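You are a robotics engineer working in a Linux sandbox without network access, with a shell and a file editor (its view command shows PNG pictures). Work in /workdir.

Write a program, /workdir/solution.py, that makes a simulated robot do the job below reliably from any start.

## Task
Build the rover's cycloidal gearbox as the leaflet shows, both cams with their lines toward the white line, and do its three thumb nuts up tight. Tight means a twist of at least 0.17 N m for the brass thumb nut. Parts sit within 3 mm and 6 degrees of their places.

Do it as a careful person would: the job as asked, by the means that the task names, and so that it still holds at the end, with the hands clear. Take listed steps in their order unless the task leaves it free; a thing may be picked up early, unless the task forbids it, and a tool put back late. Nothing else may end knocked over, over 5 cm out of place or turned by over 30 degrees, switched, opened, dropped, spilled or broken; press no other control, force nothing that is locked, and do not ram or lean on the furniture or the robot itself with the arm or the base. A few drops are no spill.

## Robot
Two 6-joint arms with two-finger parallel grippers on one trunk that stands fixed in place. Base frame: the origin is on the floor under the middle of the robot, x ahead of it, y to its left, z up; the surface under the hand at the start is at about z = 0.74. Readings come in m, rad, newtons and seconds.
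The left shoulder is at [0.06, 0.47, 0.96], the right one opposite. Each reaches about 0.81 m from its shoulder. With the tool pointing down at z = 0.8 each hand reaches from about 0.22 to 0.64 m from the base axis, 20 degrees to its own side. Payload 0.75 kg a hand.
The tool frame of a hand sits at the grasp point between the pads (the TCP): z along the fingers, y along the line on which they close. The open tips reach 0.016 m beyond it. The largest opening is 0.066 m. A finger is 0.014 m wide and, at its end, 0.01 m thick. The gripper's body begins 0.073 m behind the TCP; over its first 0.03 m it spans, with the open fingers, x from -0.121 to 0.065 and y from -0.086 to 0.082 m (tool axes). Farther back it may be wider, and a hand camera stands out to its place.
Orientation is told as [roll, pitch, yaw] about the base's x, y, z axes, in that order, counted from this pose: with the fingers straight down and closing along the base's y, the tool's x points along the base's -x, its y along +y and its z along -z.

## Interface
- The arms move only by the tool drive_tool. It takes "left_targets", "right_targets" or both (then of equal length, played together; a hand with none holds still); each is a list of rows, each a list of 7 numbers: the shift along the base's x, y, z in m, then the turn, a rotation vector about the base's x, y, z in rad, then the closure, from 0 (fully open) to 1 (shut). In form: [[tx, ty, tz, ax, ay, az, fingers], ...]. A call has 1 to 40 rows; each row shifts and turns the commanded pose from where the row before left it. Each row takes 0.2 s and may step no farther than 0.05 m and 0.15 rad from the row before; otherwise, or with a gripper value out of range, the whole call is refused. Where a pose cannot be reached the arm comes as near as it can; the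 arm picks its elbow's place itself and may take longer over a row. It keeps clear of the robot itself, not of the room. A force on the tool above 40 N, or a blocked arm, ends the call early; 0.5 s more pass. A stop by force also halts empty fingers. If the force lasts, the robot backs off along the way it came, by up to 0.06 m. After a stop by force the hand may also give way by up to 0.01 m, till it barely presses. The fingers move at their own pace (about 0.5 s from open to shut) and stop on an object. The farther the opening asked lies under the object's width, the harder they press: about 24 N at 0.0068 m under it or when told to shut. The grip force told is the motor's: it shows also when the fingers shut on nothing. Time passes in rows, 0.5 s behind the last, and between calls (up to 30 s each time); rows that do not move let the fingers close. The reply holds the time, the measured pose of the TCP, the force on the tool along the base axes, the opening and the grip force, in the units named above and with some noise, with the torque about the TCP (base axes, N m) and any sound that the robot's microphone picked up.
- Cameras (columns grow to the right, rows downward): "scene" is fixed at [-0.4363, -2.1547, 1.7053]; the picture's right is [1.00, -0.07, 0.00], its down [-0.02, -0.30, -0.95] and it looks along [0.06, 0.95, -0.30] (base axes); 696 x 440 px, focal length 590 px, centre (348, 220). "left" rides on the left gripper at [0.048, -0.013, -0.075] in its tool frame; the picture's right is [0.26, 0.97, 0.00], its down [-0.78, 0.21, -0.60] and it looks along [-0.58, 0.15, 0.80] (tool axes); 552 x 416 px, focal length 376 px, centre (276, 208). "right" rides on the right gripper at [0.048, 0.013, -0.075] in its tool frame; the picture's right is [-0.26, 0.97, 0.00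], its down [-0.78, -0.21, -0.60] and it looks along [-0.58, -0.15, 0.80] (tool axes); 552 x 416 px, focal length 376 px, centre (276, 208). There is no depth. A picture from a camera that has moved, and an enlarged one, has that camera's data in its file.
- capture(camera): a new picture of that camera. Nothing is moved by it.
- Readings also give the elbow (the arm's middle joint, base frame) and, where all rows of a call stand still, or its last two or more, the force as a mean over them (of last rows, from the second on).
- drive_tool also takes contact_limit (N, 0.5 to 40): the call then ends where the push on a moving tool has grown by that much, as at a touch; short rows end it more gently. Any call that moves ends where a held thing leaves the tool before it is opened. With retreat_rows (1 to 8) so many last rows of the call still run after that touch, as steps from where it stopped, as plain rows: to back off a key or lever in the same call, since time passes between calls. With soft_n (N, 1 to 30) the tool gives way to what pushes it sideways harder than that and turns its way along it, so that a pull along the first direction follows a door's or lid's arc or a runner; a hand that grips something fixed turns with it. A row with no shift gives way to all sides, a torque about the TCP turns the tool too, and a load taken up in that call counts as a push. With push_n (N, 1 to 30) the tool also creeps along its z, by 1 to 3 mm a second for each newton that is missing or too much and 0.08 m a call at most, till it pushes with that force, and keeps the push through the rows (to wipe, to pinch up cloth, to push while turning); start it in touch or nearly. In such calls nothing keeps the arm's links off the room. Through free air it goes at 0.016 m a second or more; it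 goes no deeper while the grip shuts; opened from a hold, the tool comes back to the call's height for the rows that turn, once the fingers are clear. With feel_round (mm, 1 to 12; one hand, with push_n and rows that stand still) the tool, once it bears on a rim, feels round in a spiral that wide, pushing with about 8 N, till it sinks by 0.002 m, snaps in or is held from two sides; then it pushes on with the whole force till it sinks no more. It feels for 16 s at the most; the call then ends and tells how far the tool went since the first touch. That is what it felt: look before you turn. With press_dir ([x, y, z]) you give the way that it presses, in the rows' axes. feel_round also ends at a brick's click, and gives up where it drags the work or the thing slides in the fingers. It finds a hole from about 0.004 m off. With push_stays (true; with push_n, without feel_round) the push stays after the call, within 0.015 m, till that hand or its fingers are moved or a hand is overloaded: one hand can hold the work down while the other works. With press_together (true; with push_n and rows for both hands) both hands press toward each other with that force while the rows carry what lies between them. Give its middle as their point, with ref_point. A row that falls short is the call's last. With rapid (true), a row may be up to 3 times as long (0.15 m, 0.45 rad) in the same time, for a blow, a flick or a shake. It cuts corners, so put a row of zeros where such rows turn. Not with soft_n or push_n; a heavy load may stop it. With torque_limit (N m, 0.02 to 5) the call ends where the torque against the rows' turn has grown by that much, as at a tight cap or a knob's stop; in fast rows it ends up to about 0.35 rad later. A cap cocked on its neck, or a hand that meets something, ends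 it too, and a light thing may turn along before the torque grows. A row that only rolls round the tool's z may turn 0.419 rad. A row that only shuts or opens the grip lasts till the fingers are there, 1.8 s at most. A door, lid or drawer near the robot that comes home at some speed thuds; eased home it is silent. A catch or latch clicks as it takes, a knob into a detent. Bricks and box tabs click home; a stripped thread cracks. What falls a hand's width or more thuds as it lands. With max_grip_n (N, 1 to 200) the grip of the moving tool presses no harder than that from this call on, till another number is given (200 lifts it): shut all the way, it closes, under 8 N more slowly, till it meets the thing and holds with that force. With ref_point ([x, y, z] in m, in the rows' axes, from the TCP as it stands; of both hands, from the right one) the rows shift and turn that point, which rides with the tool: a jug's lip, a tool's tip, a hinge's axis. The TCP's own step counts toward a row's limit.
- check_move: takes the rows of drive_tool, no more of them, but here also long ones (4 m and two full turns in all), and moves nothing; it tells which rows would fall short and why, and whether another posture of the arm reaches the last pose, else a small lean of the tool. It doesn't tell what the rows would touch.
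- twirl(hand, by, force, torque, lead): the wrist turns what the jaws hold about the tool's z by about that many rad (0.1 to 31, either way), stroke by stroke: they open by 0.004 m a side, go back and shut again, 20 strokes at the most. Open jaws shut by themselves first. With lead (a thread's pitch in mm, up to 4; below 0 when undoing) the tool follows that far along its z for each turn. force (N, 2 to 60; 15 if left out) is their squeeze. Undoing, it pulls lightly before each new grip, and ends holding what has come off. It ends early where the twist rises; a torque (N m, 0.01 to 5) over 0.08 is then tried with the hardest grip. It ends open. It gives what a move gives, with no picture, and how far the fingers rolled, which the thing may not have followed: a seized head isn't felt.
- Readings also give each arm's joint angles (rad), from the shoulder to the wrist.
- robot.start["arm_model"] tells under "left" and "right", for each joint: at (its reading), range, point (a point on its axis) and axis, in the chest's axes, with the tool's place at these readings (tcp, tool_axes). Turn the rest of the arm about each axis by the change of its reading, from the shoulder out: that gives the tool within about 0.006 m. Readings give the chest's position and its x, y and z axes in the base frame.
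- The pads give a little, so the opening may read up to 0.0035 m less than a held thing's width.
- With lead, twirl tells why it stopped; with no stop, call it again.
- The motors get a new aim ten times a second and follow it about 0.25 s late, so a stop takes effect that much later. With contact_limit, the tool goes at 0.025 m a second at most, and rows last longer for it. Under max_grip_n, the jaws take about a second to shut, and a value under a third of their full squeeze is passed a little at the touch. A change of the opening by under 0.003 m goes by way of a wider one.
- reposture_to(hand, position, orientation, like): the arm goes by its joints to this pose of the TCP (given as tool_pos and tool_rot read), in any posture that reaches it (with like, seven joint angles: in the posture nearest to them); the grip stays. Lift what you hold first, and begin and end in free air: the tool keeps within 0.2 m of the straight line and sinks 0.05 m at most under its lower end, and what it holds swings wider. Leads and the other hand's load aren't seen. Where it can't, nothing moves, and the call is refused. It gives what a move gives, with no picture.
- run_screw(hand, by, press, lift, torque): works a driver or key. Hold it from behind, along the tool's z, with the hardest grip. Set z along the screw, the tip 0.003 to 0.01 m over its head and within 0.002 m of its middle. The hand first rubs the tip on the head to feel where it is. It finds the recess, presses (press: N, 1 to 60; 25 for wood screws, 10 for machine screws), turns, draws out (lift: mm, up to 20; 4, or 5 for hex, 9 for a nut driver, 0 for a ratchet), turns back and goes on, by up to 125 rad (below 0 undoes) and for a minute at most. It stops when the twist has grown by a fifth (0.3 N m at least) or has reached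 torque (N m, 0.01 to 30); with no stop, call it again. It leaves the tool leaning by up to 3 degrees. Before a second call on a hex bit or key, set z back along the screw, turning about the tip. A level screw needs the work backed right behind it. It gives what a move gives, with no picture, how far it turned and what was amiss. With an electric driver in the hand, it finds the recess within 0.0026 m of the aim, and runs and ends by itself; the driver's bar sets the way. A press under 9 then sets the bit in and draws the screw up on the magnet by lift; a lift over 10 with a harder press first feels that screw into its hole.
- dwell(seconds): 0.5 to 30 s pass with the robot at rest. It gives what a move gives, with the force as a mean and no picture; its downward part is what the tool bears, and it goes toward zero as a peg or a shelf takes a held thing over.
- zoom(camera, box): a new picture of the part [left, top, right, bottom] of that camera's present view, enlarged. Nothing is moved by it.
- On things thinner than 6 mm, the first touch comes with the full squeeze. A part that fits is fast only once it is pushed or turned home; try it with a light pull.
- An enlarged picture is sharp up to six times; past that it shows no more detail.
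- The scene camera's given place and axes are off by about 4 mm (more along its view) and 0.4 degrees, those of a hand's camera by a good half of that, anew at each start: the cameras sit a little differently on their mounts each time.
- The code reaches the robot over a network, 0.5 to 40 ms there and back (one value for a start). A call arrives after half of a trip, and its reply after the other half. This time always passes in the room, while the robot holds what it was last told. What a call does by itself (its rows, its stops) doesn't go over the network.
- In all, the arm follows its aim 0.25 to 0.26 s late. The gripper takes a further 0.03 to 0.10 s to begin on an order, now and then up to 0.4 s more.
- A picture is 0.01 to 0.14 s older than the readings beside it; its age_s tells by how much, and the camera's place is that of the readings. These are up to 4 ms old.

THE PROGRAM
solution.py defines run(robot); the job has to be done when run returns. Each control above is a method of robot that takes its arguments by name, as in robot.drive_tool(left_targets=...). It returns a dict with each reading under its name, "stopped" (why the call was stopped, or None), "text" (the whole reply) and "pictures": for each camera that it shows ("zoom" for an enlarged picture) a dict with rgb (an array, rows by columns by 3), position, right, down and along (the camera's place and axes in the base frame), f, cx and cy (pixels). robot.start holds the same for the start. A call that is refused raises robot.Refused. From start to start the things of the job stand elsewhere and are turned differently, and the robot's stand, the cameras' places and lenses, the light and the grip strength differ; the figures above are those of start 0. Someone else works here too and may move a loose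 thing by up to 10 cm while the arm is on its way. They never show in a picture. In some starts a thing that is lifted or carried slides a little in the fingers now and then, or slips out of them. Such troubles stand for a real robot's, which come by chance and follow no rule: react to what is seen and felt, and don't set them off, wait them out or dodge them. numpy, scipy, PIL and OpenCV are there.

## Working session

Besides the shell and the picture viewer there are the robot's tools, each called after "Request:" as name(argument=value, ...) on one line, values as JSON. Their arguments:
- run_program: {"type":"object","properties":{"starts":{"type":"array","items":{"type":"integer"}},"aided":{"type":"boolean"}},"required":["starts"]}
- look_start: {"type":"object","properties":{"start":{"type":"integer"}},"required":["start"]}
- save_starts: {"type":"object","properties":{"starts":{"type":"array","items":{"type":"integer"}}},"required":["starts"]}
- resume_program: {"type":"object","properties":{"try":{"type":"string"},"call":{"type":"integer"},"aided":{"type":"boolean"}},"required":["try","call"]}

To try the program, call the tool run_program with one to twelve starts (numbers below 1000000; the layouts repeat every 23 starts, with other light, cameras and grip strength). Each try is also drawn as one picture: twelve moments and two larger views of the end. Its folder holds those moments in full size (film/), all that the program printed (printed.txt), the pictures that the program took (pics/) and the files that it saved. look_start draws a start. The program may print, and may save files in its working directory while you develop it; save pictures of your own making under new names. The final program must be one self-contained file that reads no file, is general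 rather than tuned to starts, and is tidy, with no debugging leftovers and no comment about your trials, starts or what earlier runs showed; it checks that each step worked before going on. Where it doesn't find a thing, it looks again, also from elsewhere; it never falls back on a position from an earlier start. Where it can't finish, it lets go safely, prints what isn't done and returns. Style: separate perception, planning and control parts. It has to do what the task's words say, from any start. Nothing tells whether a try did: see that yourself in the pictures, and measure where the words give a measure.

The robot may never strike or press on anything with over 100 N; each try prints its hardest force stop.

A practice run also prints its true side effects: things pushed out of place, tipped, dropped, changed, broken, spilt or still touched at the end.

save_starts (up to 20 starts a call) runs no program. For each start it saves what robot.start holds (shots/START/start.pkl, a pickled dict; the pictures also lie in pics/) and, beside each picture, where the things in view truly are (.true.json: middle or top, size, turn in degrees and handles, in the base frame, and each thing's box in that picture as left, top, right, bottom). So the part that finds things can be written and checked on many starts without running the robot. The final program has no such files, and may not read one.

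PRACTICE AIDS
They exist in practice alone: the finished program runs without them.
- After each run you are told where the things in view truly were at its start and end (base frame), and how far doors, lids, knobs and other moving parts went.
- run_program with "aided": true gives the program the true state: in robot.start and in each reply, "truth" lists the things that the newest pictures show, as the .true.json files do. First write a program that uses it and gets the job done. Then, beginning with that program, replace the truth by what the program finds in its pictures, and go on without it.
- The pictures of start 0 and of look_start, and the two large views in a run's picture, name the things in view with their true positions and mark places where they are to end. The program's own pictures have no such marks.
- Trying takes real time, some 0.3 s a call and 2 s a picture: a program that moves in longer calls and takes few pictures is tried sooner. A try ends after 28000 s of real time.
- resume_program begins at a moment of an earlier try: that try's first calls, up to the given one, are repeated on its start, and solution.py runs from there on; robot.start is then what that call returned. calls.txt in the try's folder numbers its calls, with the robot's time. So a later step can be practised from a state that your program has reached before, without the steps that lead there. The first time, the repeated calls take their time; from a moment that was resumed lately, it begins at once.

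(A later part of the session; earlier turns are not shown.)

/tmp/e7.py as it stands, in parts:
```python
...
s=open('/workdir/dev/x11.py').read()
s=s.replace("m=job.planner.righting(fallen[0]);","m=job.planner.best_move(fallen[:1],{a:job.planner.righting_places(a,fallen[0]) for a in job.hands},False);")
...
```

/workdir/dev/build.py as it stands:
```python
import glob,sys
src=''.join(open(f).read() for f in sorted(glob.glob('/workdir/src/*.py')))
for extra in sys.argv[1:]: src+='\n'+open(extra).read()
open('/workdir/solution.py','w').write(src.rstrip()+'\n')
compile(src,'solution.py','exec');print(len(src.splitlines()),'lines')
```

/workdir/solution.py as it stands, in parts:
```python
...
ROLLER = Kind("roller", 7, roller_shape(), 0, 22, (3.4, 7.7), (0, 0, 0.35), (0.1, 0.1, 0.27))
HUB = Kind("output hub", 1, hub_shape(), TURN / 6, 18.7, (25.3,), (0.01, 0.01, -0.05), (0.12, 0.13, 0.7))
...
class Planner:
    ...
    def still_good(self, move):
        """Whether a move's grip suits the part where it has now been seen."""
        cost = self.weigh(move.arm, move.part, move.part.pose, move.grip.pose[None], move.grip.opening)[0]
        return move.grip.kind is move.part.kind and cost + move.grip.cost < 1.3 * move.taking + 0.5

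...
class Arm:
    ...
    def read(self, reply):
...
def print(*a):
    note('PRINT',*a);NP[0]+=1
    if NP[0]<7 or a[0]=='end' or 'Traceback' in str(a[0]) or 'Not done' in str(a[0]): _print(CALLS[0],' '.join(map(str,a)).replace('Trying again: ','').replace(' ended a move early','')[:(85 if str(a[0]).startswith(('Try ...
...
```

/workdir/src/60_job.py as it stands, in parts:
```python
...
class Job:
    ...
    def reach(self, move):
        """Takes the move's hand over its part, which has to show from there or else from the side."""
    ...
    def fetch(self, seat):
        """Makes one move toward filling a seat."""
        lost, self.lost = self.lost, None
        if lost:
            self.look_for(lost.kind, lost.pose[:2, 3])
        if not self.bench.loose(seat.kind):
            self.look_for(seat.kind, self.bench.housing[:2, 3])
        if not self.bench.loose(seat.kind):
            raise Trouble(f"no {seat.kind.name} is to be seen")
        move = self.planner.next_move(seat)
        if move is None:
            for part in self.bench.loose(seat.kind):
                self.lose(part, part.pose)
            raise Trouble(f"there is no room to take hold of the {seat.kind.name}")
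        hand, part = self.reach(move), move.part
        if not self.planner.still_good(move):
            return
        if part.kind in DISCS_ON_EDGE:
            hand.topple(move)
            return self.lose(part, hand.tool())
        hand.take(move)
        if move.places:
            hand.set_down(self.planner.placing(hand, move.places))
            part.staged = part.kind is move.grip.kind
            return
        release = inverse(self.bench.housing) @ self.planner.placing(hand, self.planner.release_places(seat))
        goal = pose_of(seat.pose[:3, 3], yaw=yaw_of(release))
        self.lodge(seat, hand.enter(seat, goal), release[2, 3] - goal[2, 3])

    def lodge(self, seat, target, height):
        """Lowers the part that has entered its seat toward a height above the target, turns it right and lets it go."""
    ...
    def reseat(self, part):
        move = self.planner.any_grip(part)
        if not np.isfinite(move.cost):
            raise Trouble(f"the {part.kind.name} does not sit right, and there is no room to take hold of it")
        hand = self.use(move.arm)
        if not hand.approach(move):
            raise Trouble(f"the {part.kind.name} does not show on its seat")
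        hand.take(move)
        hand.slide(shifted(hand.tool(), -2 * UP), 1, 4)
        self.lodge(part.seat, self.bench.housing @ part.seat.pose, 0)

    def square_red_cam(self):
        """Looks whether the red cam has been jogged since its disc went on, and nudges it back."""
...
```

```bash
cd /workdir; cat src/52_hand.py; cat src/24_kinds.py
```

```text
# ======================================================================================
# Control: one hand at work
# ======================================================================================

TIGHT = 0.17            # N m
CAM_TOLERANCE, DISC_TOLERANCE = 4 * DEG, 1.8 * DEG
RUN_UP = 0.1


def steps(start, end, step):
    return np.linspace(start, end, int(np.ceil(abs(end - start) / step - 1e-6)) + 1)[1:]


def squaring_way(cam, skew):
    """The way in the housing's frame in which a push on its disc squares a skewed cam."""
    return np.array([-0.95, -0.3 * np.clip(skew / CAM_TOLERANCE, -1, 1) * np.sign(seat_of(cam).pose[0, 3]), 0])


class Hand(Arm):
    """An arm that takes parts and sets them down. held is the pose of its part in the tool frame."""

    def __init__(self, robot, side, bench):
        super().__init__(robot, side)
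        self.bench, self.part, self.held, self.grip = bench, None, None, None
        self.home = pose_of((290, np.sign(self.linkage.shoulder[1]) * 440, 1030), FINGERS_DOWN)
        self.parked = False

    def raised(self, pose):
        """The pose at the height where the hand and its part clear everything, drawn in if it is too far out."""
        lowest = pose[2, 3] - 17 if self.part is None else min(pose[2, 3] - 17, (pose @ self.held)[2, 3])
        pose = shifted(pose, UP * max(CARRY_Z - 5 - lowest, 0))
        return shifted(pose, -max(self.linkage.stretch(pose) - MAX_STRETCH, 0) * np.r_[polar(1, self.linkage.bearing(self.linkage.wrist(pose))), 0])

    def go(self, pose, opening=None):
        """Goes up, over and down to a pose; the fingers take the opening once they are up."""
        here, up, over = self.tool(), self.raised(self.tool()), self.raised(pose)
        before = [up] if up[2, 3] > here[2, 3] + 1 else []
        self.parked = False
        if opening is not None and closure_for(opening) != self.closure:
            if before:
                self.slide(before.pop(), 30)
            self.closure = closure_for(opening)
        self.travel(over, before, [pose] if over[2, 3] > pose[2, 3] + 1 else [])

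    def park(self):
        if not self.parked:
            self.go(self.home)
            self.parked = True

    def rise(self, height):
        self.slide(shifted(self.tool(), UP * height), 6)

    def withdraw(self):
        """Takes the hand straight up from whatever it is at. Empty fingers first let go of what they may pinch."""
        if self.part is None and self.closure == 1:
            self.set_opening(self.opening + 6)
        self.slide(self.raised(shifted(self.tool(), UP * 10)), 8, 0)

    def approach(self, move):
        """Goes over the part and looks at it. Tells whether it stands about where the move expects it."""
        part, goal = move.part, move.part.pose @ move.grip.pose
        above = shifted(goal, UP * (part.kind.shape.top - move.grip.tip + 13))
        back = above @ pose_of((8, 0, -14))
        choices = [(pose, opening) for pose in (back, above) for opening in (MAX_OPENING, 50, move.grip.opening) if opening >= move.grip.opening]
        rooms = self.bench.room(np.array([pose for pose, _ in choices]), [opening for _, opening in choices], part, goal[0, 3] + 30, 6)
        pose, opening = choices[np.minimum(rooms, 1).argmax()]
        self.go(pose, opening)
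        view = self.look()
        for other in self.bench.neighbours(part):
            self.locate(other, view, 12, 0.8)
        return self.locate(part, view, 14)

    def locate(self, part, view, reach, least=0.55):
        """Finds a part anew within reach of its known place; tells whether it is there."""
        if part.seat is not None:
            return self.inspect(part, view) is not None
        kind, fit = fit_any_rest(part.kind, part.pose, view, self.bench.bodies(part), reach)
        if fit.score < least or fit.count < 30:
            return False
        turn = yaw_of(fit.pose) - yaw_of(part.pose)
        pose = fit.pose @ pose_of(yaw=(wrap(turn, kind.period) if kind.period else 0) - turn)
        part.kind, part.pose = kind, pose if lean_of(pose) > 2 * DEG else pose_of(pose[:3, 3], yaw=yaw_of(pose))
        return True

    def inspect(self, part, view):
        """The step from its seat to where the part is, or None if it does not show there."""
        housing = self.sight_housing(view)
        seat = housing @ part.seat.pose
        fit = fit_at_seat(part.kind, seat, view, self.bench.bodies(part))
        if fit.score < 0.45 or fit.count < 30:
            return None
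        misfit = difference(fit.pose, seat) * [1, 1, 1, 1, 1, part.kind.period > 0]
        part.pose = nudged(seat, misfit * [1, 1, 1, 0, 0, 1])
        return misfit

    def bodies(self):
        """The housing and the parts, the held one where it is now."""
        return self.bench.bodies(self.part) + ([] if self.part is None else [(self.part.kind.shape, self.tool() @ self.held)])

    def sight_housing(self, view):
        """The housing's pose as this view has it, which is truer for this posture than the calibrated one."""
        fit = fit_shape(HOUSING, self.bench.housing, [view], spread(1.0, 1.0, 0.2 * DEG, 0.2 * DEG), self.bodies()[1:])
        return fit.pose if fit.score > 0.5 and fit.count > 80 else self.bench.housing

    def sight_cam(self, kind, view):
        """How far a cam's line is turned from the white line, or None if it does not show."""
        seat = self.sight_housing(view) @ seat_of(kind).pose
        fit = fit_cam(kind, seat, view, [(shape, pose) for shape, pose in self.bodies() if shape is not kind.shape])
        return difference(fit.pose, seat)[5] if fit.score > 0.6 and fit.count > 60 else None

    def take(self, move):
        """Grips the part that the hand has approached."""
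        part, grip, pads = move.part, move.grip, UP * FINGER_END
        depth = part.kind.shape.top - grip.tip
        self.closure = closure_for(grip.opening)
        self.slide(shifted(part.pose @ grip.pose, UP * (depth + 5)))
        for _ in range(6):
            view = self.look()
            if not self.locate(part, view, 3, 0.42) and in_sight(part.kind, part.pose, view, self.bench.bodies(part)):
                raise Trouble(f"the {part.kind.name} is not where it was seen")
            goal = part.pose @ grip.pose
            self.inch([shifted(goal, UP * height) for height in np.linspace(depth + 3, 0, 4)], pads, 0)
            for share in (0.6, 0.3, 0.3, None):
                miss = apply(self.tool(), pads) - apply(goal, pads)
                if length(miss[:2]) < 1.8 and abs(miss[2]) < 1.3 or miss[2] > min(depth - 2, 7) or share is None:
                    break
                self.inch([shifted(goal, -share * miss * UP)], pads, 0)
            if miss[2] < 3:
                break
            self.inch([shifted(goal, UP * (depth + 5))], pads, 0)
        else:
            raise Trouble(f"the fingers do not get down beside the {part.kind.name}")
        self.pinch(part, grip.width)
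        self.part, self.grip, self.held = part, grip, inverse(self.tool()) @ part.pose
        self.held[1, 3] = inverse(grip.pose)[1, 3]
        view = self.look()
        self.check_held(view, in_sight(part.kind, part.pose, view, self.bench.bodies(part)))

    def topple(self, move):
        """Straddles the disc on its edge that the hand has approached, and pushes it over with one finger."""
        for pose in (move.grip.pose, pushed_over(move.grip)):
            self.slide(move.part.pose @ pose, 4, 0)
        self.withdraw()

    def pinch(self, part, width):
        self.set_opening(0)
        if not width - 5 < self.opening < width + 2:
            raise Trouble(f"the grip on the {part.kind.name} is not as wide as the part")

    def holds_on(self):
        return self.part is not None and self.opening > self.grip.width - 6

    def check_held(self, view, must_see=True):
        """Finds how the part sits in the fingers. Unless that must be seen, it is enough to feel the part there."""
        if not self.holds_on():
            raise Trouble(f"the {self.part.kind.name} has slipped out of the fingers")
        fit = fit_held(self.part.kind, self.held, (view[0], self.mount))
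        if fit.score > 0.4:
            self.held = fit.pose
        elif must_see:
            raise Trouble(f"the {self.part.kind.name} does not show clearly in the fingers")

    def tip(self):
        """The height of the fingertips on the held part."""
        corners = [(x, y * (self.opening / 2 + 10), FINGER_END) for x in (-PAD_HALF, PAD_HALF) for y in (-1, 1)]
        return apply(inverse(self.held), corners)[:, 2].min()

    def let_go(self):
        """Opens the fingers a little, and draws them up clear of the part."""
        depth, self.part = self.part.kind.shape.top - min(self.tip(), self.grip.tip), None
        self.set_opening(min(self.grip.width + 2.5, MAX_OPENING))
        self.rise(depth + 16)

    def set_down(self, place):
        """Puts the held part on the table."""
        self.go(shifted(place, UP * 12) @ inverse(self.held))
        self.check_held(self.look(), False)
        self.slide(place @ inverse(self.held), 3, 2)
        self.part.seat, (self.part.kind, self.part.pose) = None, come_to_rest(self.part.kind, self.tool() @ self.held)
        self.held = inverse(self.tool()) @ self.part.pose
        self.let_go()

    def sight_goal(self, goal, must_see=True):
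        """Looks at the held part and at the housing. Tells where a pose in the housing's frame lies."""
        view = self.look()
        self.check_held(view, must_see)
        return self.sight_housing(view) @ goal

    def miss(self, target):
        return (self.tool() @ self.held)[:3, 3] - target[:3, 3]

    def enter(self, seat, goal):
        """Brings the held part over its seat and into its mouth; goal is its seated pose in the housing's frame.

        The hub's pins pass two discs whose holes are set off from each other, so they are led into each in turn."""
        rim = seat.mouth - seat.pose[2, 3]
        self.go(shifted(self.bench.housing @ goal, UP * (rim + 7)) @ inverse(self.held))
        if seat.kind is not HUB:
            return self.feed_in(goal, rim)
        target = self.feed_in(shifted(goal, (-0.6 * ECCENTRIC, 0, 0)), rim)
        return target if self.miss(target)[2] < rim - LAYER - 3 else self.feed_in(goal, rim - LAYER)

    def feed_in(self, goal, rim):
        """Feels the held part past a rim that lies so high over its goal. Tells where the goal is seen."""
        trim = np.zeros(3)
        for attempt in range(16):
            target = self.sight_goal(goal)
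            aim = shifted(target, np.r_[polar(0.25 * max(attempt - 2, 0) ** 0.7, 2.4 * attempt), 0])
            self.inch([shifted(aim, trim + UP * (rim + height)) @ inverse(self.held) for height in (3, 2, 0.5, -1, -3)], self.held[:3, 3], 3)
            miss = self.miss(target)
            if rim - 3 < miss[2] < rim - 0.8 and length(miss[:2]) < 2:
                self.inch([shifted(self.tool(), -2 * UP)], self.held[:3, 3], 5)
                miss = self.miss(target)
            if miss[2] < rim - 3 and length(miss[:2]) < 3:
                seen = self.miss(self.sight_goal(goal, False))
                if lean_of(self.tool() @ self.held) > 8 * DEG:
                    raise Trouble(f"the {self.part.kind.name} has swung in the fingers")
                if seen[2] < rim - 2 and length(seen[:2]) < 3:
                    return target
            trim[:2] -= 0.3 * np.clip(miss[:2] - aim[:2, 3] + target[:2, 3], -2, 2)
            self.inch([shifted(self.tool(), UP * (rim + height - miss[2])) for height in (2, 4)], self.held[:3, 3], 0)
        raise Trouble(f"the {self.part.kind.name} does not go into its seat")

    def sink(self, target, leeway):
        """Lowers the entered part toward the target; it has to get within the leeway of it."""
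        for push in (0, 3, 6, 10):
            short = self.miss(target)[2]
            if short < (1.5 if push < 6 else leeway):
                return
            self.slide(shifted(self.tool(), -UP * short), 2.5, push)
        if self.miss(target)[2] > leeway:
            raise Trouble(f"the {self.part.kind.name} sticks on its way down")

    def align(self, goal):
        """Turns the held disc to its goal in the housing's frame, and the cam in it square.

        A cam has play on the shaft; pushed against the shaft's flat, it loses that."""
        cam = CAM_IN[self.part.kind]
        for attempt in range(6):
            view = self.look()
            self.check_held(view)
            housing, pose = self.sight_housing(view), self.tool() @ self.held
            if lean_of(pose) > 8 * DEG:
                raise Trouble(f"the {self.part.kind.name} has swung in the fingers")
            target, skew = housing @ goal, self.sight_cam(cam, view)
            turn, height = wrap(yaw_of(target) - yaw_of(pose), self.part.kind.period), self.miss(target)[2]
            square = attempt > 1 if skew is None else abs(skew) < CAM_TOLERANCE / 2
            if square and abs(turn) < DISC_TOLERANCE / 2 and height < 3:
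                return
            way = housing[:3, :3] @ squaring_way(cam, skew or 0)
            moved = shifted(turned_about(self.tool(), pose[:3, 3], UP * turn), 0.8 * way - UP * height * (height > 2))
            self.inch([moved], self.held[:3, 3], 2.5, way)

    def nudge(self, hold, skew):
        """Hooks a corner of the shut fingers into a hole of the blue disc, and draws that and the red cam in it against the shaft's flat.

        hold is the tool's pose from the corner, in the housing's axes."""
        corner = inverse(hold)[:3, 3]
        self.go(self.bench.housing @ shifted(hold, HOOK_HOLE + UP * 7), 0)
        housing = self.sight_housing(self.look())
        above = housing @ shifted(hold, HOOK_HOLE + UP * 2)
        for _ in range(3):
            self.inch([shifted(above, UP), above], corner, 0)
            if length((apply(self.tool(), corner) - apply(above, corner))[:2]) < 1.2:
                break
        path = [housing @ shifted(hold, HOOK_HOLE + (x, 0, z)) for x, z in ((0, 0.5), (-1, -1.2), (-2.5, -2.2), (-4, -2.4), (-5.5, -2.4))]
        self.inch(path, corner, 2.5, housing[:3, :3] @ squaring_way(RED_CAM, skew), 2.5 * DEG)
        self.rise(25)

    def swing(self, foot, first, angles, push=None, load=0.0):
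        """Takes the tool clockwise round a nut's axis, through these angles from its first pose.

        Tells the twist in N m that the wrist's roll is left with, its own friction included."""
        path = [self.joints + self.offsets]
        for angle in angles:
            path.append(self.linkage.solve(pose_of(foot, yaw=-angle) @ first, path[-1]))
            if path[-1] is None:
                raise Trouble(f"the {self.side} arm cannot follow the nut round")
        self.follow(path[1:], push, load, let_up=False)
        return np.dot(self.reply[f"{self.side}_wrist_torque"], self.tool()[:3, 2]) / first[2, 2]

    def straddle(self, goal):
        """Puts the open pads where the goal has them."""
        pads = UP * FINGER_END
        for _ in range(3):
            if length((apply(inverse(goal) @ self.tool(), pads) - pads) * [1, 0.6, 1]) < 1.6:
                return
            self.inch([goal], pads, 0)

    def stroke(self, nut, foot, angle, piece, load):
        """Grips the nut and turns it piece by piece, unless the pads wander on it. Tells the turn and each piece's twist."""
        self.pinch(nut, GRIPS[NUT][0].width)
        first, begin, twists = shifted(self.tool(), -foot), 0.0, []
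        for end in steps(0, angle, piece):
            twists.append(self.swing(foot - UP * end / TURN, first, steps(begin, end, STROKE_STEP), 0, load))
            wander, begin = apply(inverse(pose_of(foot, yaw=-end) @ first), self.tool()[:3, 3]), end
            if length(wander * [1, 0.4, 1]) > 2.2:
                break
        self.set_opening(NUT_OPENING)
        return begin, twists

    def screw_down(self, nut, first, span):
        """Turns a nut down in long strokes, then in short ones until it has withstood a tight twist again and again.

        Tells whether it has."""
        foot = nut.pose[:3, 3]
        self.go(pose_of(foot + UP * 22) @ first, NUT_OPENING)
        self.slide(pose_of(foot) @ first, 6, 0)
        angle, frictions, tight = 0.0, [], []
        height = foot[2] - apply(self.bench.housing, nut.seat.pose[:3, 3])[2]
        for _ in range(int(max(nut.seat.thread * TURN - nut.turned, 0) / (span - RUN_UP)) + 18):
            frictions.append(self.swing(foot, first, [*steps(angle, 0, STROKE_STEP), *steps(0, RUN_UP, RUN_UP / 2)]))
            misfit = self.inspect(nut, self.look())
            if misfit is None:
                raise Trouble("a nut does not show on its stud")
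            height = (height + np.clip(misfit[2], 0, nut.seat.thread)) / 2
            foot = nut.pose[:3, 3] - misfit[:3] + UP * height
            self.straddle(pose_of(foot, yaw=-RUN_UP) @ first)
            free = min(misfit[2], nut.seat.thread - nut.turned / TURN) > 2 + span / TURN
            wanted, piece = (span - RUN_UP, TURN) if free else (0.48, 0.06) if any(tight[-2:]) else (span - RUN_UP, 0.3)
            turn, twists = self.stroke(nut, foot, wanted, piece, 4.0 * (height > 5.5))
            angle, nut.turned = RUN_UP + turn, nut.turned + turn
            tight.append(max(twists) - np.median(frictions) > TIGHT)
            if sum(tight[-9:]) >= 6:
                break
        self.rise(22)
        if height > 2.5:
            raise Trouble("a nut does not go all the way down")
        return sum(tight) >= 2



@dataclass(eq=False)
class Kind:
    """A kind of part. It looks the same when turned by period (0 if round).

    Each way in which it can rest after a fall counts as a kind too; rests lists them all, the upright one first."""
    name: str
    count: int
    shape: Shape
    period: float
    face: float         # the height of the face that it is found by
    rings: tuple        # the radii of that face's round edges
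    tint: tuple         # that face's log red over green, blue over green and green, all over the table's
    tint_spread: tuple

    def __post_init__(self):
        flat = ndimage.binary_erosion(abs(self.shape.high - self.face) < 0.8, iterations=int(0.6 / self.shape.cell))
        spots = np.c_[self.shape.x[flat], self.shape.y[flat], self.shape.high[flat]]
        self.face_points = spots[np.linspace(0, len(spots) - 1, 150).astype(int)]
        self.upright, self.rests, self.frame = self, [self], np.eye(4)

    def add_rest(self, lean, middle, period, under=0.0, righted=0.0):
        """Adds the next way to rest, in which the part leans farther than in those before. One move brings it to the lean righted."""
        shape = Tipped(self.shape, middle, lean, under)
        rest = Kind(f"fallen {self.name}", self.count, shape, period, shape.top, (), self.tint, self.tint_spread)
        rest.upright, rest.rests, rest.frame, rest.righted = self, self.rests, shape.frame, righted
        inner = 0.88 * self.shape.points[::4] + 0.12 * UP * middle
        rest.face_points = apply(shape.frame, self.face_points + UP * (middle - self.face) if self.period else inner)
        self.rests.append(rest)
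        return rest


GOLD_CAM = Kind("gold cam", 1, cam_shape(-ECCENTRIC, 0.7), TURN, 8, (8.6,), (0.24, -0.6, -0.35), (0.2, 0.42, 0.75))
RED_CAM = Kind("red cam", 1, cam_shape(ECCENTRIC, 5.8), TURN, 8, (8.6,), (1.25, 0.06, -1.3), (0.7, 0.25, 0.8))
BEARING = Kind("ball bearing", 2, bearing_shape(), 0, 8, (8.9, 12.4), (0.04, -0.04, -0.42), (0.14, 0.14, 0.6))
ORANGE_DISC = Kind("orange disc", 1, disc_shape(0.0), TURN / 6, 8, (12.85, 31), (0.52, -1.0, -0.25), (0.33, 0.6, 0.45))
BLUE_DISC = Kind("blue disc", 1, disc_shape(TURN / 12), TURN / 6, 8, (12.85, 31), (-0.52, 0.52, -0.43), (0.35, 0.3, 0.45))
ROLLER = Kind("roller", 7, roller_shape(), 0, 22, (3.4, 7.7), (0, 0, 0.35), (0.1, 0.1, 0.27))
HUB = Kind("output hub", 1, hub_shape(), TURN / 6, 18.7, (25.3,), (0.01, 0.01, -0.05), (0.12, 0.13, 0.7))
COVER = Kind("cover", 1, cover_shape(), TURN / 3, 8, (14.6, 23.6, 34, 47.1), (-0.78, -0.24, -0.07), (0.48, 0.22, 0.45))
NUT = Kind("thumb nut", 3, nut_shape(), 0, 16, (3.3, 11.5), (0.26, -0.72, -0.15), (0.22, 0.42, 0.7))
ASKEW_NUT, LYING_NUT = (NUT.add_rest(lean * DEG, 10.5, TURN) for lean in (46, 90))
FLIPPED_NUT = NUT.add_rest(180 * DEG, 10.5, 0, righted=90 * DEG)
LYING_HUB = HUB.add_rest(121 * DEG, 17, TURN, TURN / 12, righted=17 * DEG)
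LYING_ROLLER = ROLLER.add_rest(90 * DEG, 11, TURN / 2)
DISCS_ON_EDGE = [disc.add_rest(90 * DEG, LAYER / 2, TURN / 2, valley) for disc, valley in ((ORANGE_DISC, 0.0), (BLUE_DISC, TURN / 12))]
KINDS = (GOLD_CAM, RED_CAM, BEARING, ORANGE_DISC, BLUE_DISC, ROLLER, HUB, COVER, NUT)
CAM_IN = {ORANGE_DISC: GOLD_CAM, BLUE_DISC: RED_CAM}
CAM_LINES = {GOLD_CAM: (2.0, 7.6, -1), RED_CAM: (6.2, 7.8, 1)}      # x from, x to, and whether darker or brighter


@dataclass(eq=False)
class Seat:
    """Where a part belongs in the housing's frame.

    Coming down, it meets what it fits on at the height mouth. The last stretch, thread, has to be screwed.
    It is let go no lower than drop above its place, lest it or the fingers drag what lies below."""
    kind: Kind
    pose: np.ndarray
    mouth: float
    thread: float
    drop: float


@dataclass(eq=False)
class Part:
    kind: Kind
    pose: np.ndarray
    score: float = 0.0
    seat: Seat = None
    staged: bool = False    # whether it has been set down once already for a better grip
    turned: float = 0.0     # how far the fingers have turned it on its thread
```

```bash
cd /workdir; cat src/44_plan.py
```

```text
# ======================================================================================
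# Planning: which hand takes which part, and how
# ======================================================================================

CARRY_Z = PLATE_Z + 70.0
STROKE_STEP = 7.5 * DEG
NUT_OPENING = 34.0
TILTS = np.array([-36, -30, -20, -10, 0, 6, 12, 18, 24, 30, 36, 42, 48, 53]) * DEG


def seat_at(kind, x, y, z, mouth, yaw=0.0, thread=0.0, drop=0.0):
    return Seat(kind, pose_of((x, y, z), yaw=yaw), mouth, thread, drop)


SEATS = [
    seat_at(GOLD_CAM, ECCENTRIC, 0, 0, 15.8),
    seat_at(BEARING, ECCENTRIC, 0, 0, LAYER),
    seat_at(ORANGE_DISC, ECCENTRIC, 0, 0, LAYER, drop=1.5),
    seat_at(RED_CAM, -ECCENTRIC, 0, LAYER, 15.8, drop=1.5),
    seat_at(BEARING, -ECCENTRIC, 0, LAYER, 2 * LAYER, drop=1.5),
    seat_at(BLUE_DISC, -ECCENTRIC, 0, LAYER, 2 * LAYER, drop=1.5),
    *[seat_at(ROLLER, *PINS[k], 0, 21.0, drop=6.5) for k in (0, 3, 5, 2, 4, 1, 6)],
    seat_at(HUB, 0, 0, 1.1, 2 * LAYER, drop=3.0),
    seat_at(COVER, 0, 0, SHOULDER_Z, STUD_TOP, 30 * DEG),
    *[seat_at(NUT, *stud, SHOULDER_Z + LAYER, STUD_TOP - 1, thread=7.0) for stud in STUDS],
]
HOOK_HOLE = np.array([DRIVE_HOLES[0][0] - ECCENTRIC, 0, 2 * LAYER])


def seat_of(kind):
    return next(seat for seat in SEATS if seat.kind is kind)


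@dataclass(eq=False)
class Grip:
    """A way to hold a part. Grips of one family differ only by the part's symmetry."""
    kind: Kind
    pose: np.ndarray    # the tool's pose in the part's frame
    width: float
    opening: float      # how far the fingers open on their way down
    tip: float          # the height of the fingertips on the part
    family: int
    cost: float


def pad_place(tilt, tip, top, shallow=False):
    """The tilted tool's position at which the pads end at the height tip and their part under top is centred on the origin.

    In a shallow grip only a fifth of that part reaches past the origin."""
    pad = np.array([(x, 0, FINGER_END - depth) for x in np.linspace(-PAD_HALF, PAD_HALF, 29) for depth in np.arange(0, 30, 0.5)])
    pad = pad @ hand_turn(0, tilt).T
    lift = tip - pad[:, 2].min()
    covering = pad[pad[:, 2] + lift < top, 0]
    return np.array([-np.quantile(covering, 0.5 + 0.3 * np.sign(tilt)) if shallow else -covering.mean(), 0, lift])


@dataclass
class Hold:
    """Where the pads go on a part: at middle along a heading and aside of it, first and then every step degrees (0 all round).

    They cover the part from the height tip up to top, or else up to its own top."""
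    width: float
    opening: float
    tip: float = 1.2
    top: float = np.inf
    first: int = 0
    step: int = 0
    middle: float = 0.0
    aside: float = 0.0
    cost: float = 0.0


def disc_holds(valley):
    """A disc is held across two lobes, either straight opposite or beside a valley."""
    opposite = [Hold(64.2, MAX_OPENING, first=valley, step=60, middle=middle, cost=1.0 + 0.03 * middle ** 2) for middle in (-4, 0, 4)]
    return opposite + [Hold(58.2, MAX_OPENING, first=valley + 30, step=60, middle=middle, cost=0.01 * (abs(middle) - 10) ** 2)
                       for middle in (-13, -10, -7, 0, 7, 10, 13)]


def fallen_holds(shape, tip, top):
    """A fallen part is best held straight across its axis, but any heading will do to move it."""
    spans = {heading: apply(pose_of(yaw=-heading * DEG) @ shape.frame, shape.upright.points)[:, 1] for heading in range(0, 360, 30)}
    return [Hold(np.ptp(span), np.ptp(span) + 10, tip, top, heading, 360, aside=(span.min() + span.max()) / 2, cost=8 * (heading % 180 > 0))
            for heading, span in spans.items()]


HOLDS = {
    GOLD_CAM: [Hold(17.2, 26)],
    RED_CAM: [Hold(17.2, 26)],
    BEARING: [Hold(25.1, 34)],
    ORANGE_DISC: disc_holds(0),
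    BLUE_DISC: disc_holds(30),
    **{disc: [Hold(LAYER, MAX_OPENING, 44, first=90, step=180, aside=aside) for aside in (-22, 22)] for disc in DISCS_ON_EDGE},
    ROLLER: [Hold(16.0, 25, 14)],
    LYING_ROLLER: fallen_holds(LYING_ROLLER.shape, 1.2, 12),
    HUB: [Hold(18.9, 29, 32, step=60)],
    LYING_HUB: [Hold(51.0, 61, 14, 30, step=180)],
    COVER: [Hold(18.0, 28, first=first, step=120, middle=middle) for first, middle in ((0, 57), (180, -57))],
    NUT: [Hold(24.4, NUT_OPENING, 6.0)],
    ASKEW_NUT: fallen_holds(ASKEW_NUT.shape, 4, 16),
    LYING_NUT: fallen_holds(LYING_NUT.shape, 4, 16),
    FLIPPED_NUT: [Hold(24.4, NUT_OPENING, 1.2, 10)],
}


def grips_of(kind, tilts, round_step, lifts=(0,), shallows=(False,)):
    """The grips at each of a kind's holds; the pads may sit higher than the hold has them, by a lift."""
    grips, families = [], {}
    for (number, hold), lift, shallow, tilt in itertools.product(enumerate(HOLDS[kind]), lifts, shallows, tilts):
        tip, top = hold.tip + lift, min(hold.top, kind.shape.top - 0.7)
        if top - tip < 4.2:
            continue
        pose = pose_of(pad_place(tilt, tip, top, shallow) + (hold.middle, hold.aside, 0), hand_turn(0, tilt))
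        for heading in range(hold.first, hold.first + 360, hold.step or round_step):
            family = families.setdefault((number, lift, shallow, tilt, heading % round(kind.period / DEG) if kind.period else 0), len(families))
            cost = hold.cost + 0.4 * lift + shallow * (1.5 + 0.6 * lift) + (tilt / 0.5) ** 2
            grips.append(Grip(kind, pose_of(yaw=heading * DEG) @ pose, hold.width, hold.opening, tip, family, cost))
    return grips


def pushed_over(grip):
    """The tool's pose once a finger has toppled the disc on its edge that this grip straddles to one side."""
    return shifted(grip.pose, (grip.pose[0, 3], 0, 0))


GRIPS = {kind: grips_of(kind, TILTS, 15) for kind in HOLDS}


@dataclass(eq=False)
class Move:
    """One hand takes a part to its seat, or else to one of some (place, cost) on the table."""
    cost: float
    arm: object
    part: Part
    grip: Grip
    taking: float       # the share of the cost that lies in taking the part
    places: list = None


class Planner:
    """Weighs grips by the arm's strain and the hand's room. It shuns the tool poses at which something failed."""

    def __init__(self, arms, bench):
        self.arms, self.bench, self.failures = arms, bench, []

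    def strains(self, arm, places, holds, reach=MAX_STRETCH):
        """For each of a part's places and each hold on it, the strain of standing there and of carrying it above."""
        tools = places[..., None, :, :] @ holds
        raised = tools.copy()
        raised[..., 2, 3] += np.maximum(CARRY_Z - places[..., None, 2, 3], 0)
        return arm.strain(tools, reach) + np.where(np.isfinite(arm.strain(raised, reach + 13)), 0, np.inf)

    def weigh(self, arm, part, place, holds, openings, least_room=0.15, reach=MAX_STRETCH):
        place = shifted(place, UP * max(TABLE_Z - place[2, 3], 0))
        costs = self.strains(arm, place, holds, reach)
        chosen = np.isfinite(costs)
        if chosen.any():
            tools = place @ holds[chosen]
            room = self.bench.room(tools, np.broadcast_to(openings, len(holds))[chosen], part, place[0, 3] + part.kind.shape.radius + 8)
            costs[chosen] += np.where(room > least_room, np.maximum(room, 0.1) ** -2, np.inf)
            for failed in self.failures:
                turned = 3 - np.einsum("nij,ij->n", tools[:, :3, :3], failed[:3, :3])
                costs[chosen] += 3 * np.exp(-turned / 0.3 - (length(tools[:, :2, 3] - failed[:2, 3]) / 25) ** 2)
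        return costs

    def costs(self, arm, part, place, leaving=False, grips=None):
        """For each grip, the cost of taking the part from a place or leaving it there."""
        grips = grips or GRIPS[part.kind]
        openings = [min(grip.width + 2, MAX_OPENING) if leaving else grip.opening for grip in grips]
        return self.weigh(arm, part, place, np.array([grip.pose for grip in grips]), openings) + [grip.cost for grip in grips]

    def release_places(self, seat):
        """The places at and over a seat where a part may be let go, with the cost of the drop."""
        drops = [seat.drop] + [drop for drop in (1.5, 3, 4.5) if seat.drop < drop < seat.mouth - seat.pose[2, 3] - seat.thread - 3]
        return [(shifted(self.bench.housing @ seat.pose, UP * (seat.thread + drop)), 0.2 * drop) for drop in drops]

    def table_places(self, part):
        period = part.kind.period
        yaws = np.arange(0, period - 1e-6, min(period / 3, 30 * DEG)) if period else [0.0]
        return np.array([pose_of((*spot, TABLE_Z), yaw=yaw) for spot in self.bench.free_spots(part) for yaw in yaws])

    def pair(self, arm, part, taking, leaving, places=None):
        """The best move, from the costs of each grip at both of its ends."""
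        totals = taking + family_best(part.kind, leaving)
        return Move(totals.min(), arm, part, GRIPS[part.kind][totals.argmin()], taking[totals.argmin()], places)

    def staged(self, part, leaving):
        """The best move to a free place on the table, its cost counting the move that follows; leaving is that one's end."""
        kind, places = part.kind, self.table_places(part)
        taking = {arm: self.costs(arm, part, part.pose) for arm in self.arms}
        holds, own = np.array([grip.pose for grip in GRIPS[kind]]), np.array([grip.cost for grip in GRIPS[kind]])
        hopes = length(places[:, :2, 3] - part.pose[:2, 3]) / 2000 + self.crowding(part, places[:, :2, 3]) / 300
        for some in np.array_split(np.arange(len(places)), 1 + len(places) // 40):
            strains = {arm: self.strains(arm, places[some], holds) + own for arm in self.arms}
            hopes[some] += sum(np.min([(strains[arm] + family_best(kind, end[arm])).min(1) for arm in self.arms], 0) for end in (taking, leaving))
        moves = []
        for count, number in enumerate(np.argsort(hopes)[:80]):
            there = {arm: self.costs(arm, part, places[number]) for arm in self.arms}
            onward = min(self.pair(arm, part, there[arm], leaving[arm]).cost for arm in self.arms)
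            for arm in self.arms:
                moves.append(self.pair(arm, part, taking[arm], there[arm], [(places[number], 0)]))
                moves[-1].cost = 0.4 * moves[-1].cost + onward + 1.5
            if count > 10 and min(move.cost for move in moves) < hopes[number] + 4:
                break
        return min(moves, key=lambda move: move.cost)

    def crowding(self, part, spots):
        """How far other things reach into a hand's length round each spot."""
        near = sum(np.maximum(shape.radius + 90 - length(spots - pose[:2, 3]), 0) for shape, pose in self.bench.bodies(part))
        return near + np.maximum(DECK_X + 170 - spots[:, 0], 0)

    def next_move(self, seat):
        """The best move toward filling a seat, or None. Parts that lie on the gearbox, or that it would hem in, are moved away first."""
        for part in self.bench.parts:
            astray = part.seat is None and (is_perched(part.pose) or part.kind.upright is not seat.kind and self.gets_hemmed_in(part))
            move = self.rescue(part) if astray else None
            if move:
                return move
        parts = [part for part in self.bench.loose(seat.kind) if part.kind is seat.kind]
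        if parts:
            return self.best_move(parts, {arm: self.release_places(seat) for arm in self.arms}, True)
        part = self.bench.loose(seat.kind)[0]
        if part.kind in DISCS_ON_EDGE:
            return self.toppling(part)
        return self.best_move([part], {arm: self.righting_places(arm, part) for arm in self.arms}, False)

    def best_move(self, parts, places, seats):
        """The best move of one of some like parts toward one of each arm's (place, cost), which may be at their seat."""
        leaving = {arm: np.min([self.costs(arm, parts[0], place, True) + cost for place, cost in places[arm]], 0) for arm in self.arms}
        moves = [self.pair(arm, part, self.costs(arm, part, part.pose), leaving[arm], None if seats else places[arm])
                 for part in parts for arm in self.arms]
        best = min(moves, key=lambda move: move.cost)
        if best.cost > (1e6 if best.part.staged else 3 if seats else 8):
            best = min(best, self.staged(best.part, leaving), key=lambda move: move.cost)
        return best if best.cost < (1e6 if best.part.staged else 14 if seats else 25) else self.rescue(best.part)

    def righting_places(self, arm, part):
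        """(place, cost) at which a fallen part is one rest nearer to standing, or falls there by itself.

        They lie across the arm's way, so that the hand can tilt far to both sides."""
        shape, spots = part.kind.shape, self.bench.free_spots(part)
        handy = np.argsort(abs(length(spots - arm.linkage.shoulder[:2]) - 450) / 2 + self.crowding(part, spots))[:5]
        places = [pose_of((*spot, TABLE_Z), yaw=arm.linkage.bearing(spot) + yaw * DEG) for spot in spots[handy] for yaw in (-105, -75, 75, 105)]
        return [(place @ shape.frame_at(part.kind.righted + short * DEG) @ inverse(shape.frame), (short / 8) ** 2)
                for place in places for short in (0, 5, 10, 14)]

    def toppling(self, disc):
        """The best move that pushes a disc over from its edge, toward free room near the housing; or None."""
        grips, ends = GRIPS[disc.kind], np.array([pushed_over(grip) for grip in GRIPS[disc.kind]])
        landings = apply(disc.pose, ends[:, :3, 3] * UP[::-1])[:, :2]
        starting = np.array([self.costs(arm, disc, disc.pose) for arm in self.arms])
        costs = starting + [self.weigh(arm, disc, disc.pose, ends, MAX_OPENING) for arm in self.arms]
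        costs += self.crowding(disc, landings) / 100 + length(landings - self.bench.housing[:2, 3]) / 50
        arm, grip = np.unravel_index(costs.argmin(), costs.shape)
        return Move(costs.min(), self.arms[arm], disc, grips[grip], starting[arm, grip]) if np.isfinite(costs.min()) else None

    def gets_hemmed_in(self, part):
        """Whether the part will be much harder to take by its turn than beside the gearbox as it is."""
        if part.staged or not 0 < part.pose[0, 3] - self.bench.housing[0, 3] or abs(part.pose[1, 3] - self.bench.housing[1, 3]) > 200:
            return False
        turn = max(number for number, seat in enumerate(SEATS) if seat.kind is part.kind.upright)
        now, later = (Planner(self.arms, self.bench.built(part, seats)) for seats in (filter(self.bench.part_at, SEATS), SEATS[:turn]))
        if min(later.costs(arm, part, part.pose).min() for arm in self.arms) < 8:
            return False
        return later.any_grip(part).cost > now.any_grip(part).cost + 2

    def rescue(self, part):
        """A move that gets hold of a part at all, or else of a neighbour that may be in the way; or None."""
        moves = (self.any_grip(each) for each in [part, *self.bench.neighbours(part)])
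        return next((move for move in moves if np.isfinite(move.cost)), None)

    def any_grip(self, part):
        """The best move of a part to a free place, from a much finer choice of grips."""
        grips = grips_of(part.kind, np.arange(-39, 61, 3) * DEG, 4, (0, 1.5, 3, 4.5), (False, True))
        costs = np.array([self.costs(arm, part, part.pose, grips=grips) for arm in self.arms])
        arm, grip = np.unravel_index(costs.argmin(), costs.shape)
        return Move(costs.min(), self.arms[arm], part, grips[grip], costs.min(), self.refuges(self.arms[arm], part))

    def refuges(self, arm, part):
        """Free (place, cost) on the table that are handy for this arm, and not far off for the other."""
        places = self.table_places(part)
        away = {each: length(places[:, :2, 3] - each.linkage.shoulder[:2]) for each in self.arms}
        costs = np.maximum(away[arm] - 500, 0) / 100 + np.max(list(away.values()), 0) / 200
        return [(places[k], costs[k]) for k in np.argsort(costs)[:80]]

    def still_good(self, move):
        """Whether a move's grip suits the part where it has now been seen."""
        cost = self.weigh(move.arm, move.part, move.part.pose, move.grip.pose[None], move.grip.opening)[0]
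        return move.grip.kind is move.part.kind and cost + move.grip.cost < 1.3 * move.taking + 0.5

    def placing(self, hand, places):
        """The best of some (place, cost) for the part as it sits in the hand, turned as its symmetry allows.

        Where the fingers reach lower than planned, the place is raised by as much."""
        places = [(shifted(place, UP * max(hand.grip.tip - hand.tip(), 0)), cost) for place, cost in places]
        turns = np.array([pose_of(yaw=yaw) for yaw in np.arange(0, TURN - 1e-6, hand.part.kind.period or 7.5 * DEG)])
        holds, opening = turns @ inverse(hand.held), min(hand.grip.width + 2, MAX_OPENING)
        costs = np.array([self.weigh(hand, hand.part, place, holds, opening, 0.01, MAX_STRETCH + 4) + cost for place, cost in places])
        if not np.isfinite(costs.min()):
            raise Trouble(f"the {hand.part.kind.name} cannot be put down as it sits in the fingers")
        place, turn = np.unravel_index(costs.argmin(), costs.shape)
        return places[place][0] @ turns[turn]

    def nudging(self, disc):
        """The hand that best hooks a corner of its shut fingers into the blue disc, and its pose from that corner in the housing's axes.

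        The corner hooks best when the fingers point away from where they pull."""
        corners = np.array([(x, y, FINGER_END) for x in (-PAD_HALF, PAD_HALF) for y in (-10, 10)])
        turns = [hand_turn(heading * DEG, tilt * DEG, roll * DEG) for heading in range(0, 360, 15) for tilt in (30, 40) for roll in (-135, -45, 45, 135)]
        holds = np.array([pose_of(-min(corners @ turn.T, key=lambda corner: corner[2]), turn) for turn in turns])
        place = self.bench.housing @ pose_of(HOOK_HOLE)
        costs = np.array([self.weigh(arm, disc, place, holds, 0, 1) for arm in self.arms]) - 5 * holds[:, 0, 2]
        if not np.isfinite(costs.min()):
            raise Trouble(f"no finger gets to the {disc.kind.name}")
        arm, hold = np.unravel_index(costs.argmin(), costs.shape)
        return self.arms[arm], holds[hold]

    def turning(self, nut):
        """The hand that can turn a nut farthest in one stroke, its first pose from the nut's foot, and the stroke's angle."""
        headings, best = np.arange(2 * TURN, 0, -STROKE_STEP), (0.0, None, None, 0.0)
        for arm, tilt in itertools.product(self.arms, TILTS[TILTS >= 0]):
            grip = pose_of(pad_place(tilt, 5.0, 15), hand_turn(0, tilt))
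            poses = np.array([pose_of(yaw=heading) @ grip for heading in headings])
            tools = pose_of(apply(self.bench.housing, nut.seat.pose[:3, 3])) @ poses
            possible = (arm.strain(tools, MAX_STRETCH - 6) < 1.2) & (self.bench.room(tools, NUT_OPENING, nut, slack=2) > 1)
            runs, count = ndimage.label(possible)
            for run in (runs == number + 1 for number in range(count)):
                worth = (run.sum() - 1) / (1 + 2 * tilt)
                if worth > best[0]:
                    best = (worth, arm, poses[run][0], (run.sum() - 1) * STROKE_STEP)
        if best[3] < 0.6:
            raise Trouble("no hand can turn the nut")
        return best[1:]


def view_pose(arm, point, distance, turn):
    """The tool's pose with these axes that has the point in the camera's view, above the fingertips."""
    sight = arm.mount[:3, :3] @ [0, -0.2, 0.98]
    return pose_of(point - turn @ (arm.mount[:3, 3] + sight * distance), turn)


def best_view(arm, bench, point, distance, steepness=2.0, shunned=()):
    """A handy pose from which to look at a point: steeply down, and from another side than the shunned cameras."""
    bearing = arm.linkage.bearing(point)
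    poses = np.array([view_pose(arm, point, distance * farther, hand_turn(bearing + heading, tilt, roll)) for farther, heading, tilt, roll in
                      itertools.product((1, 1.25, 1.6), (-0.6, 0, 0.6), np.arange(-0.6, 0.9, 0.15), (0, -0.9, 0.9, -1.8, 1.8, -2.6, 2.6))])
    sights = (poses @ arm.mount)[:, :3, 3] - point
    costs = arm.strain(poses) + steepness * np.arccos(sights[:, 2] / length(sights)) ** 2 + 2 * (length(sights) / distance - 1)
    costs += 0.08 * (3 - np.einsum("nij,ij->n", poses[:, :3, :3], arm.tool()[:3, :3]))
    passing = point + np.linspace(0, 1, 40)[:, None, None] * sights - bench.housing[:3, 3]
    screened = (length(passing[..., :2]) < 72) & (passing[..., 2] < STUD_TOP)
    costs += 4 * (screened.any(0) & (length(passing[0, :, :2]) > 72))
    for camera in shunned:
        costs += 3 * np.exp(-(length(sights + point - camera[:3, 3]) / (0.6 * distance)) ** 2)
    for k in np.argsort(costs)[:np.isfinite(costs).sum()]:
        if poses[k, 2, 3] > CARRY_Z + 15 and bench.room(poses[k:k + 1], MAX_OPENING, slack=10)[0] > 1:
            return poses[k]
    raise Trouble(f"the {arm.side} arm finds no place to look from")


def family_best(kind, costs):
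    """For each grip, the least cost in its family."""
    families = np.array([grip.family for grip in GRIPS[kind]])
    best = np.full(families.max() + 1, np.inf)
    np.minimum.at(best, families, costs)
    return best[families]
```

```bash
cd /workdir; cat dev/ed.py; python - <<'E'
import sys; sys.path.insert(0,'dev')
p='src/60_job.py'; s=open(p).read()
a="""        hand, part = self.reach(move), move.part
        if not self.planner.still_good(move):
"""
b="""        if seat.kind is HUB and not move.places:
            self.square_red_cam()
        hand, part = self.reach(move), move.part
        if not self.planner.still_good(move):
"""
assert s.count(a)==1; s=s.replace(a,b)
a="self.lodge(part.seat, self.bench.housing @ part.seat.pose, 0)"
b="self.lodge(part.seat, self.bench.housing @ part.seat.pose, part.seat.drop if part.kind is ROLLER else 0)"
assert s.count(a)==1; s=s.replace(a,b)
open(p,'w').write(s)
E
python dev/build.py; wc solution.py; python -m pyflakes solution.py 2>&1 | head; python -c "import solution; print('ok')"; ls runs | tail -12; for d in runs/055_*; do echo $d; cat $d/printed.txt | head -8; done
```

```text
def _p(f): return '/workdir/'+(f if f.endswith('.py') else 'src/'+f+'.py')
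def sub(f,a,b):
    f=_p(f);s=open(f).read();assert s.count(a)==1,(f,a,s.count(a));open(f,'w').write(s.replace(a,b))
def cut(f,a,b,new):
    f=_p(f);s=open(f).read();assert s.count(a)==1,(f,a,s.count(a));i=s.index(a);j=s.index(b,i) if b else len(s);open(f,'w').write(s[:i]+new+s[j:])
2501 lines
  2501  16239 131411 solution.py
python3.13: No module named pyflakes
ok
054_start174
054_start175
054_start177
054_start179
055_start173
055_start176
055_start180
055_start181
055_start182
055_start187
055_start193
055_start198
runs/055_start173
106 18 parts [445.91 -49.49]
178 the orange disc has swung in the fingers.
-1/-2,g | 1/0,g | 1/1,g | 1/1,g | 3/2,g |
534 end 1037.4 cpu 128 MB 343
runs/055_start176
97 18 parts [403.44 -99.97]
223 the ball bearing is no longer where it was seen.
2/1,g | 2/2,g | 6/6,g 0/-1,g | 2/2,g | 0/1,g |
582 end 1064.5 cpu 131 MB 360
runs/055_start180
110 18 parts [445.11 -50.49]
2/3,g | 3/1,g | 1/2,g | 2/2,g | 0/1,g |
491 end 928.3 cpu 127 MB 353
runs/055_start181
99 18 parts [452.03  49.54]
248 the roller is no longer where it was seen.
0/0,g | 2/1,g | -1/-1,g | 0/0,g | -2/-1,g |
488 end 889.6 cpu 120 MB 300
runs/055_start182
108 18 parts [499.13   4.38]
120 the thumb nut is no longer where it was seen.
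173 the ball bearing is no longer where it was seen.
299 the red cam does not go into its seat.
357 the blue disc is no longer where it was seen.
1/0,g | 4/3,g | 2/1,g | 2/1,g | -2/-2,g |
623 end 1201.3 cpu 191 MB 365
runs/055_start187
101 18 parts [ 498.33 -106.36]
164 the orange disc is no longer where it was seen.
1/2,g | 0/2,g | -2/-2,g | 0/1,g | -2/-3,g |
636 end 1268.3 cpu 211 MB 363
runs/055_start193
105 18 parts [497.68  50.7 ]
0/1,g | -1/-1,g | -2/0,g | -1/-1,g | 0/-1,g |
507 end 916.3 cpu 126 MB 298
runs/055_start198
98 18 parts [ 500.59 -305.2 ]
103 the gold cam is no longer where it was seen.
226 the blue disc has swung in the fingers.
1/1,g | 1/1,g | -4/-4,g 0/2,g | 2/4,g | 2/5,g 1/3,g |
521 end 909.1 cpu 121 MB 322
```

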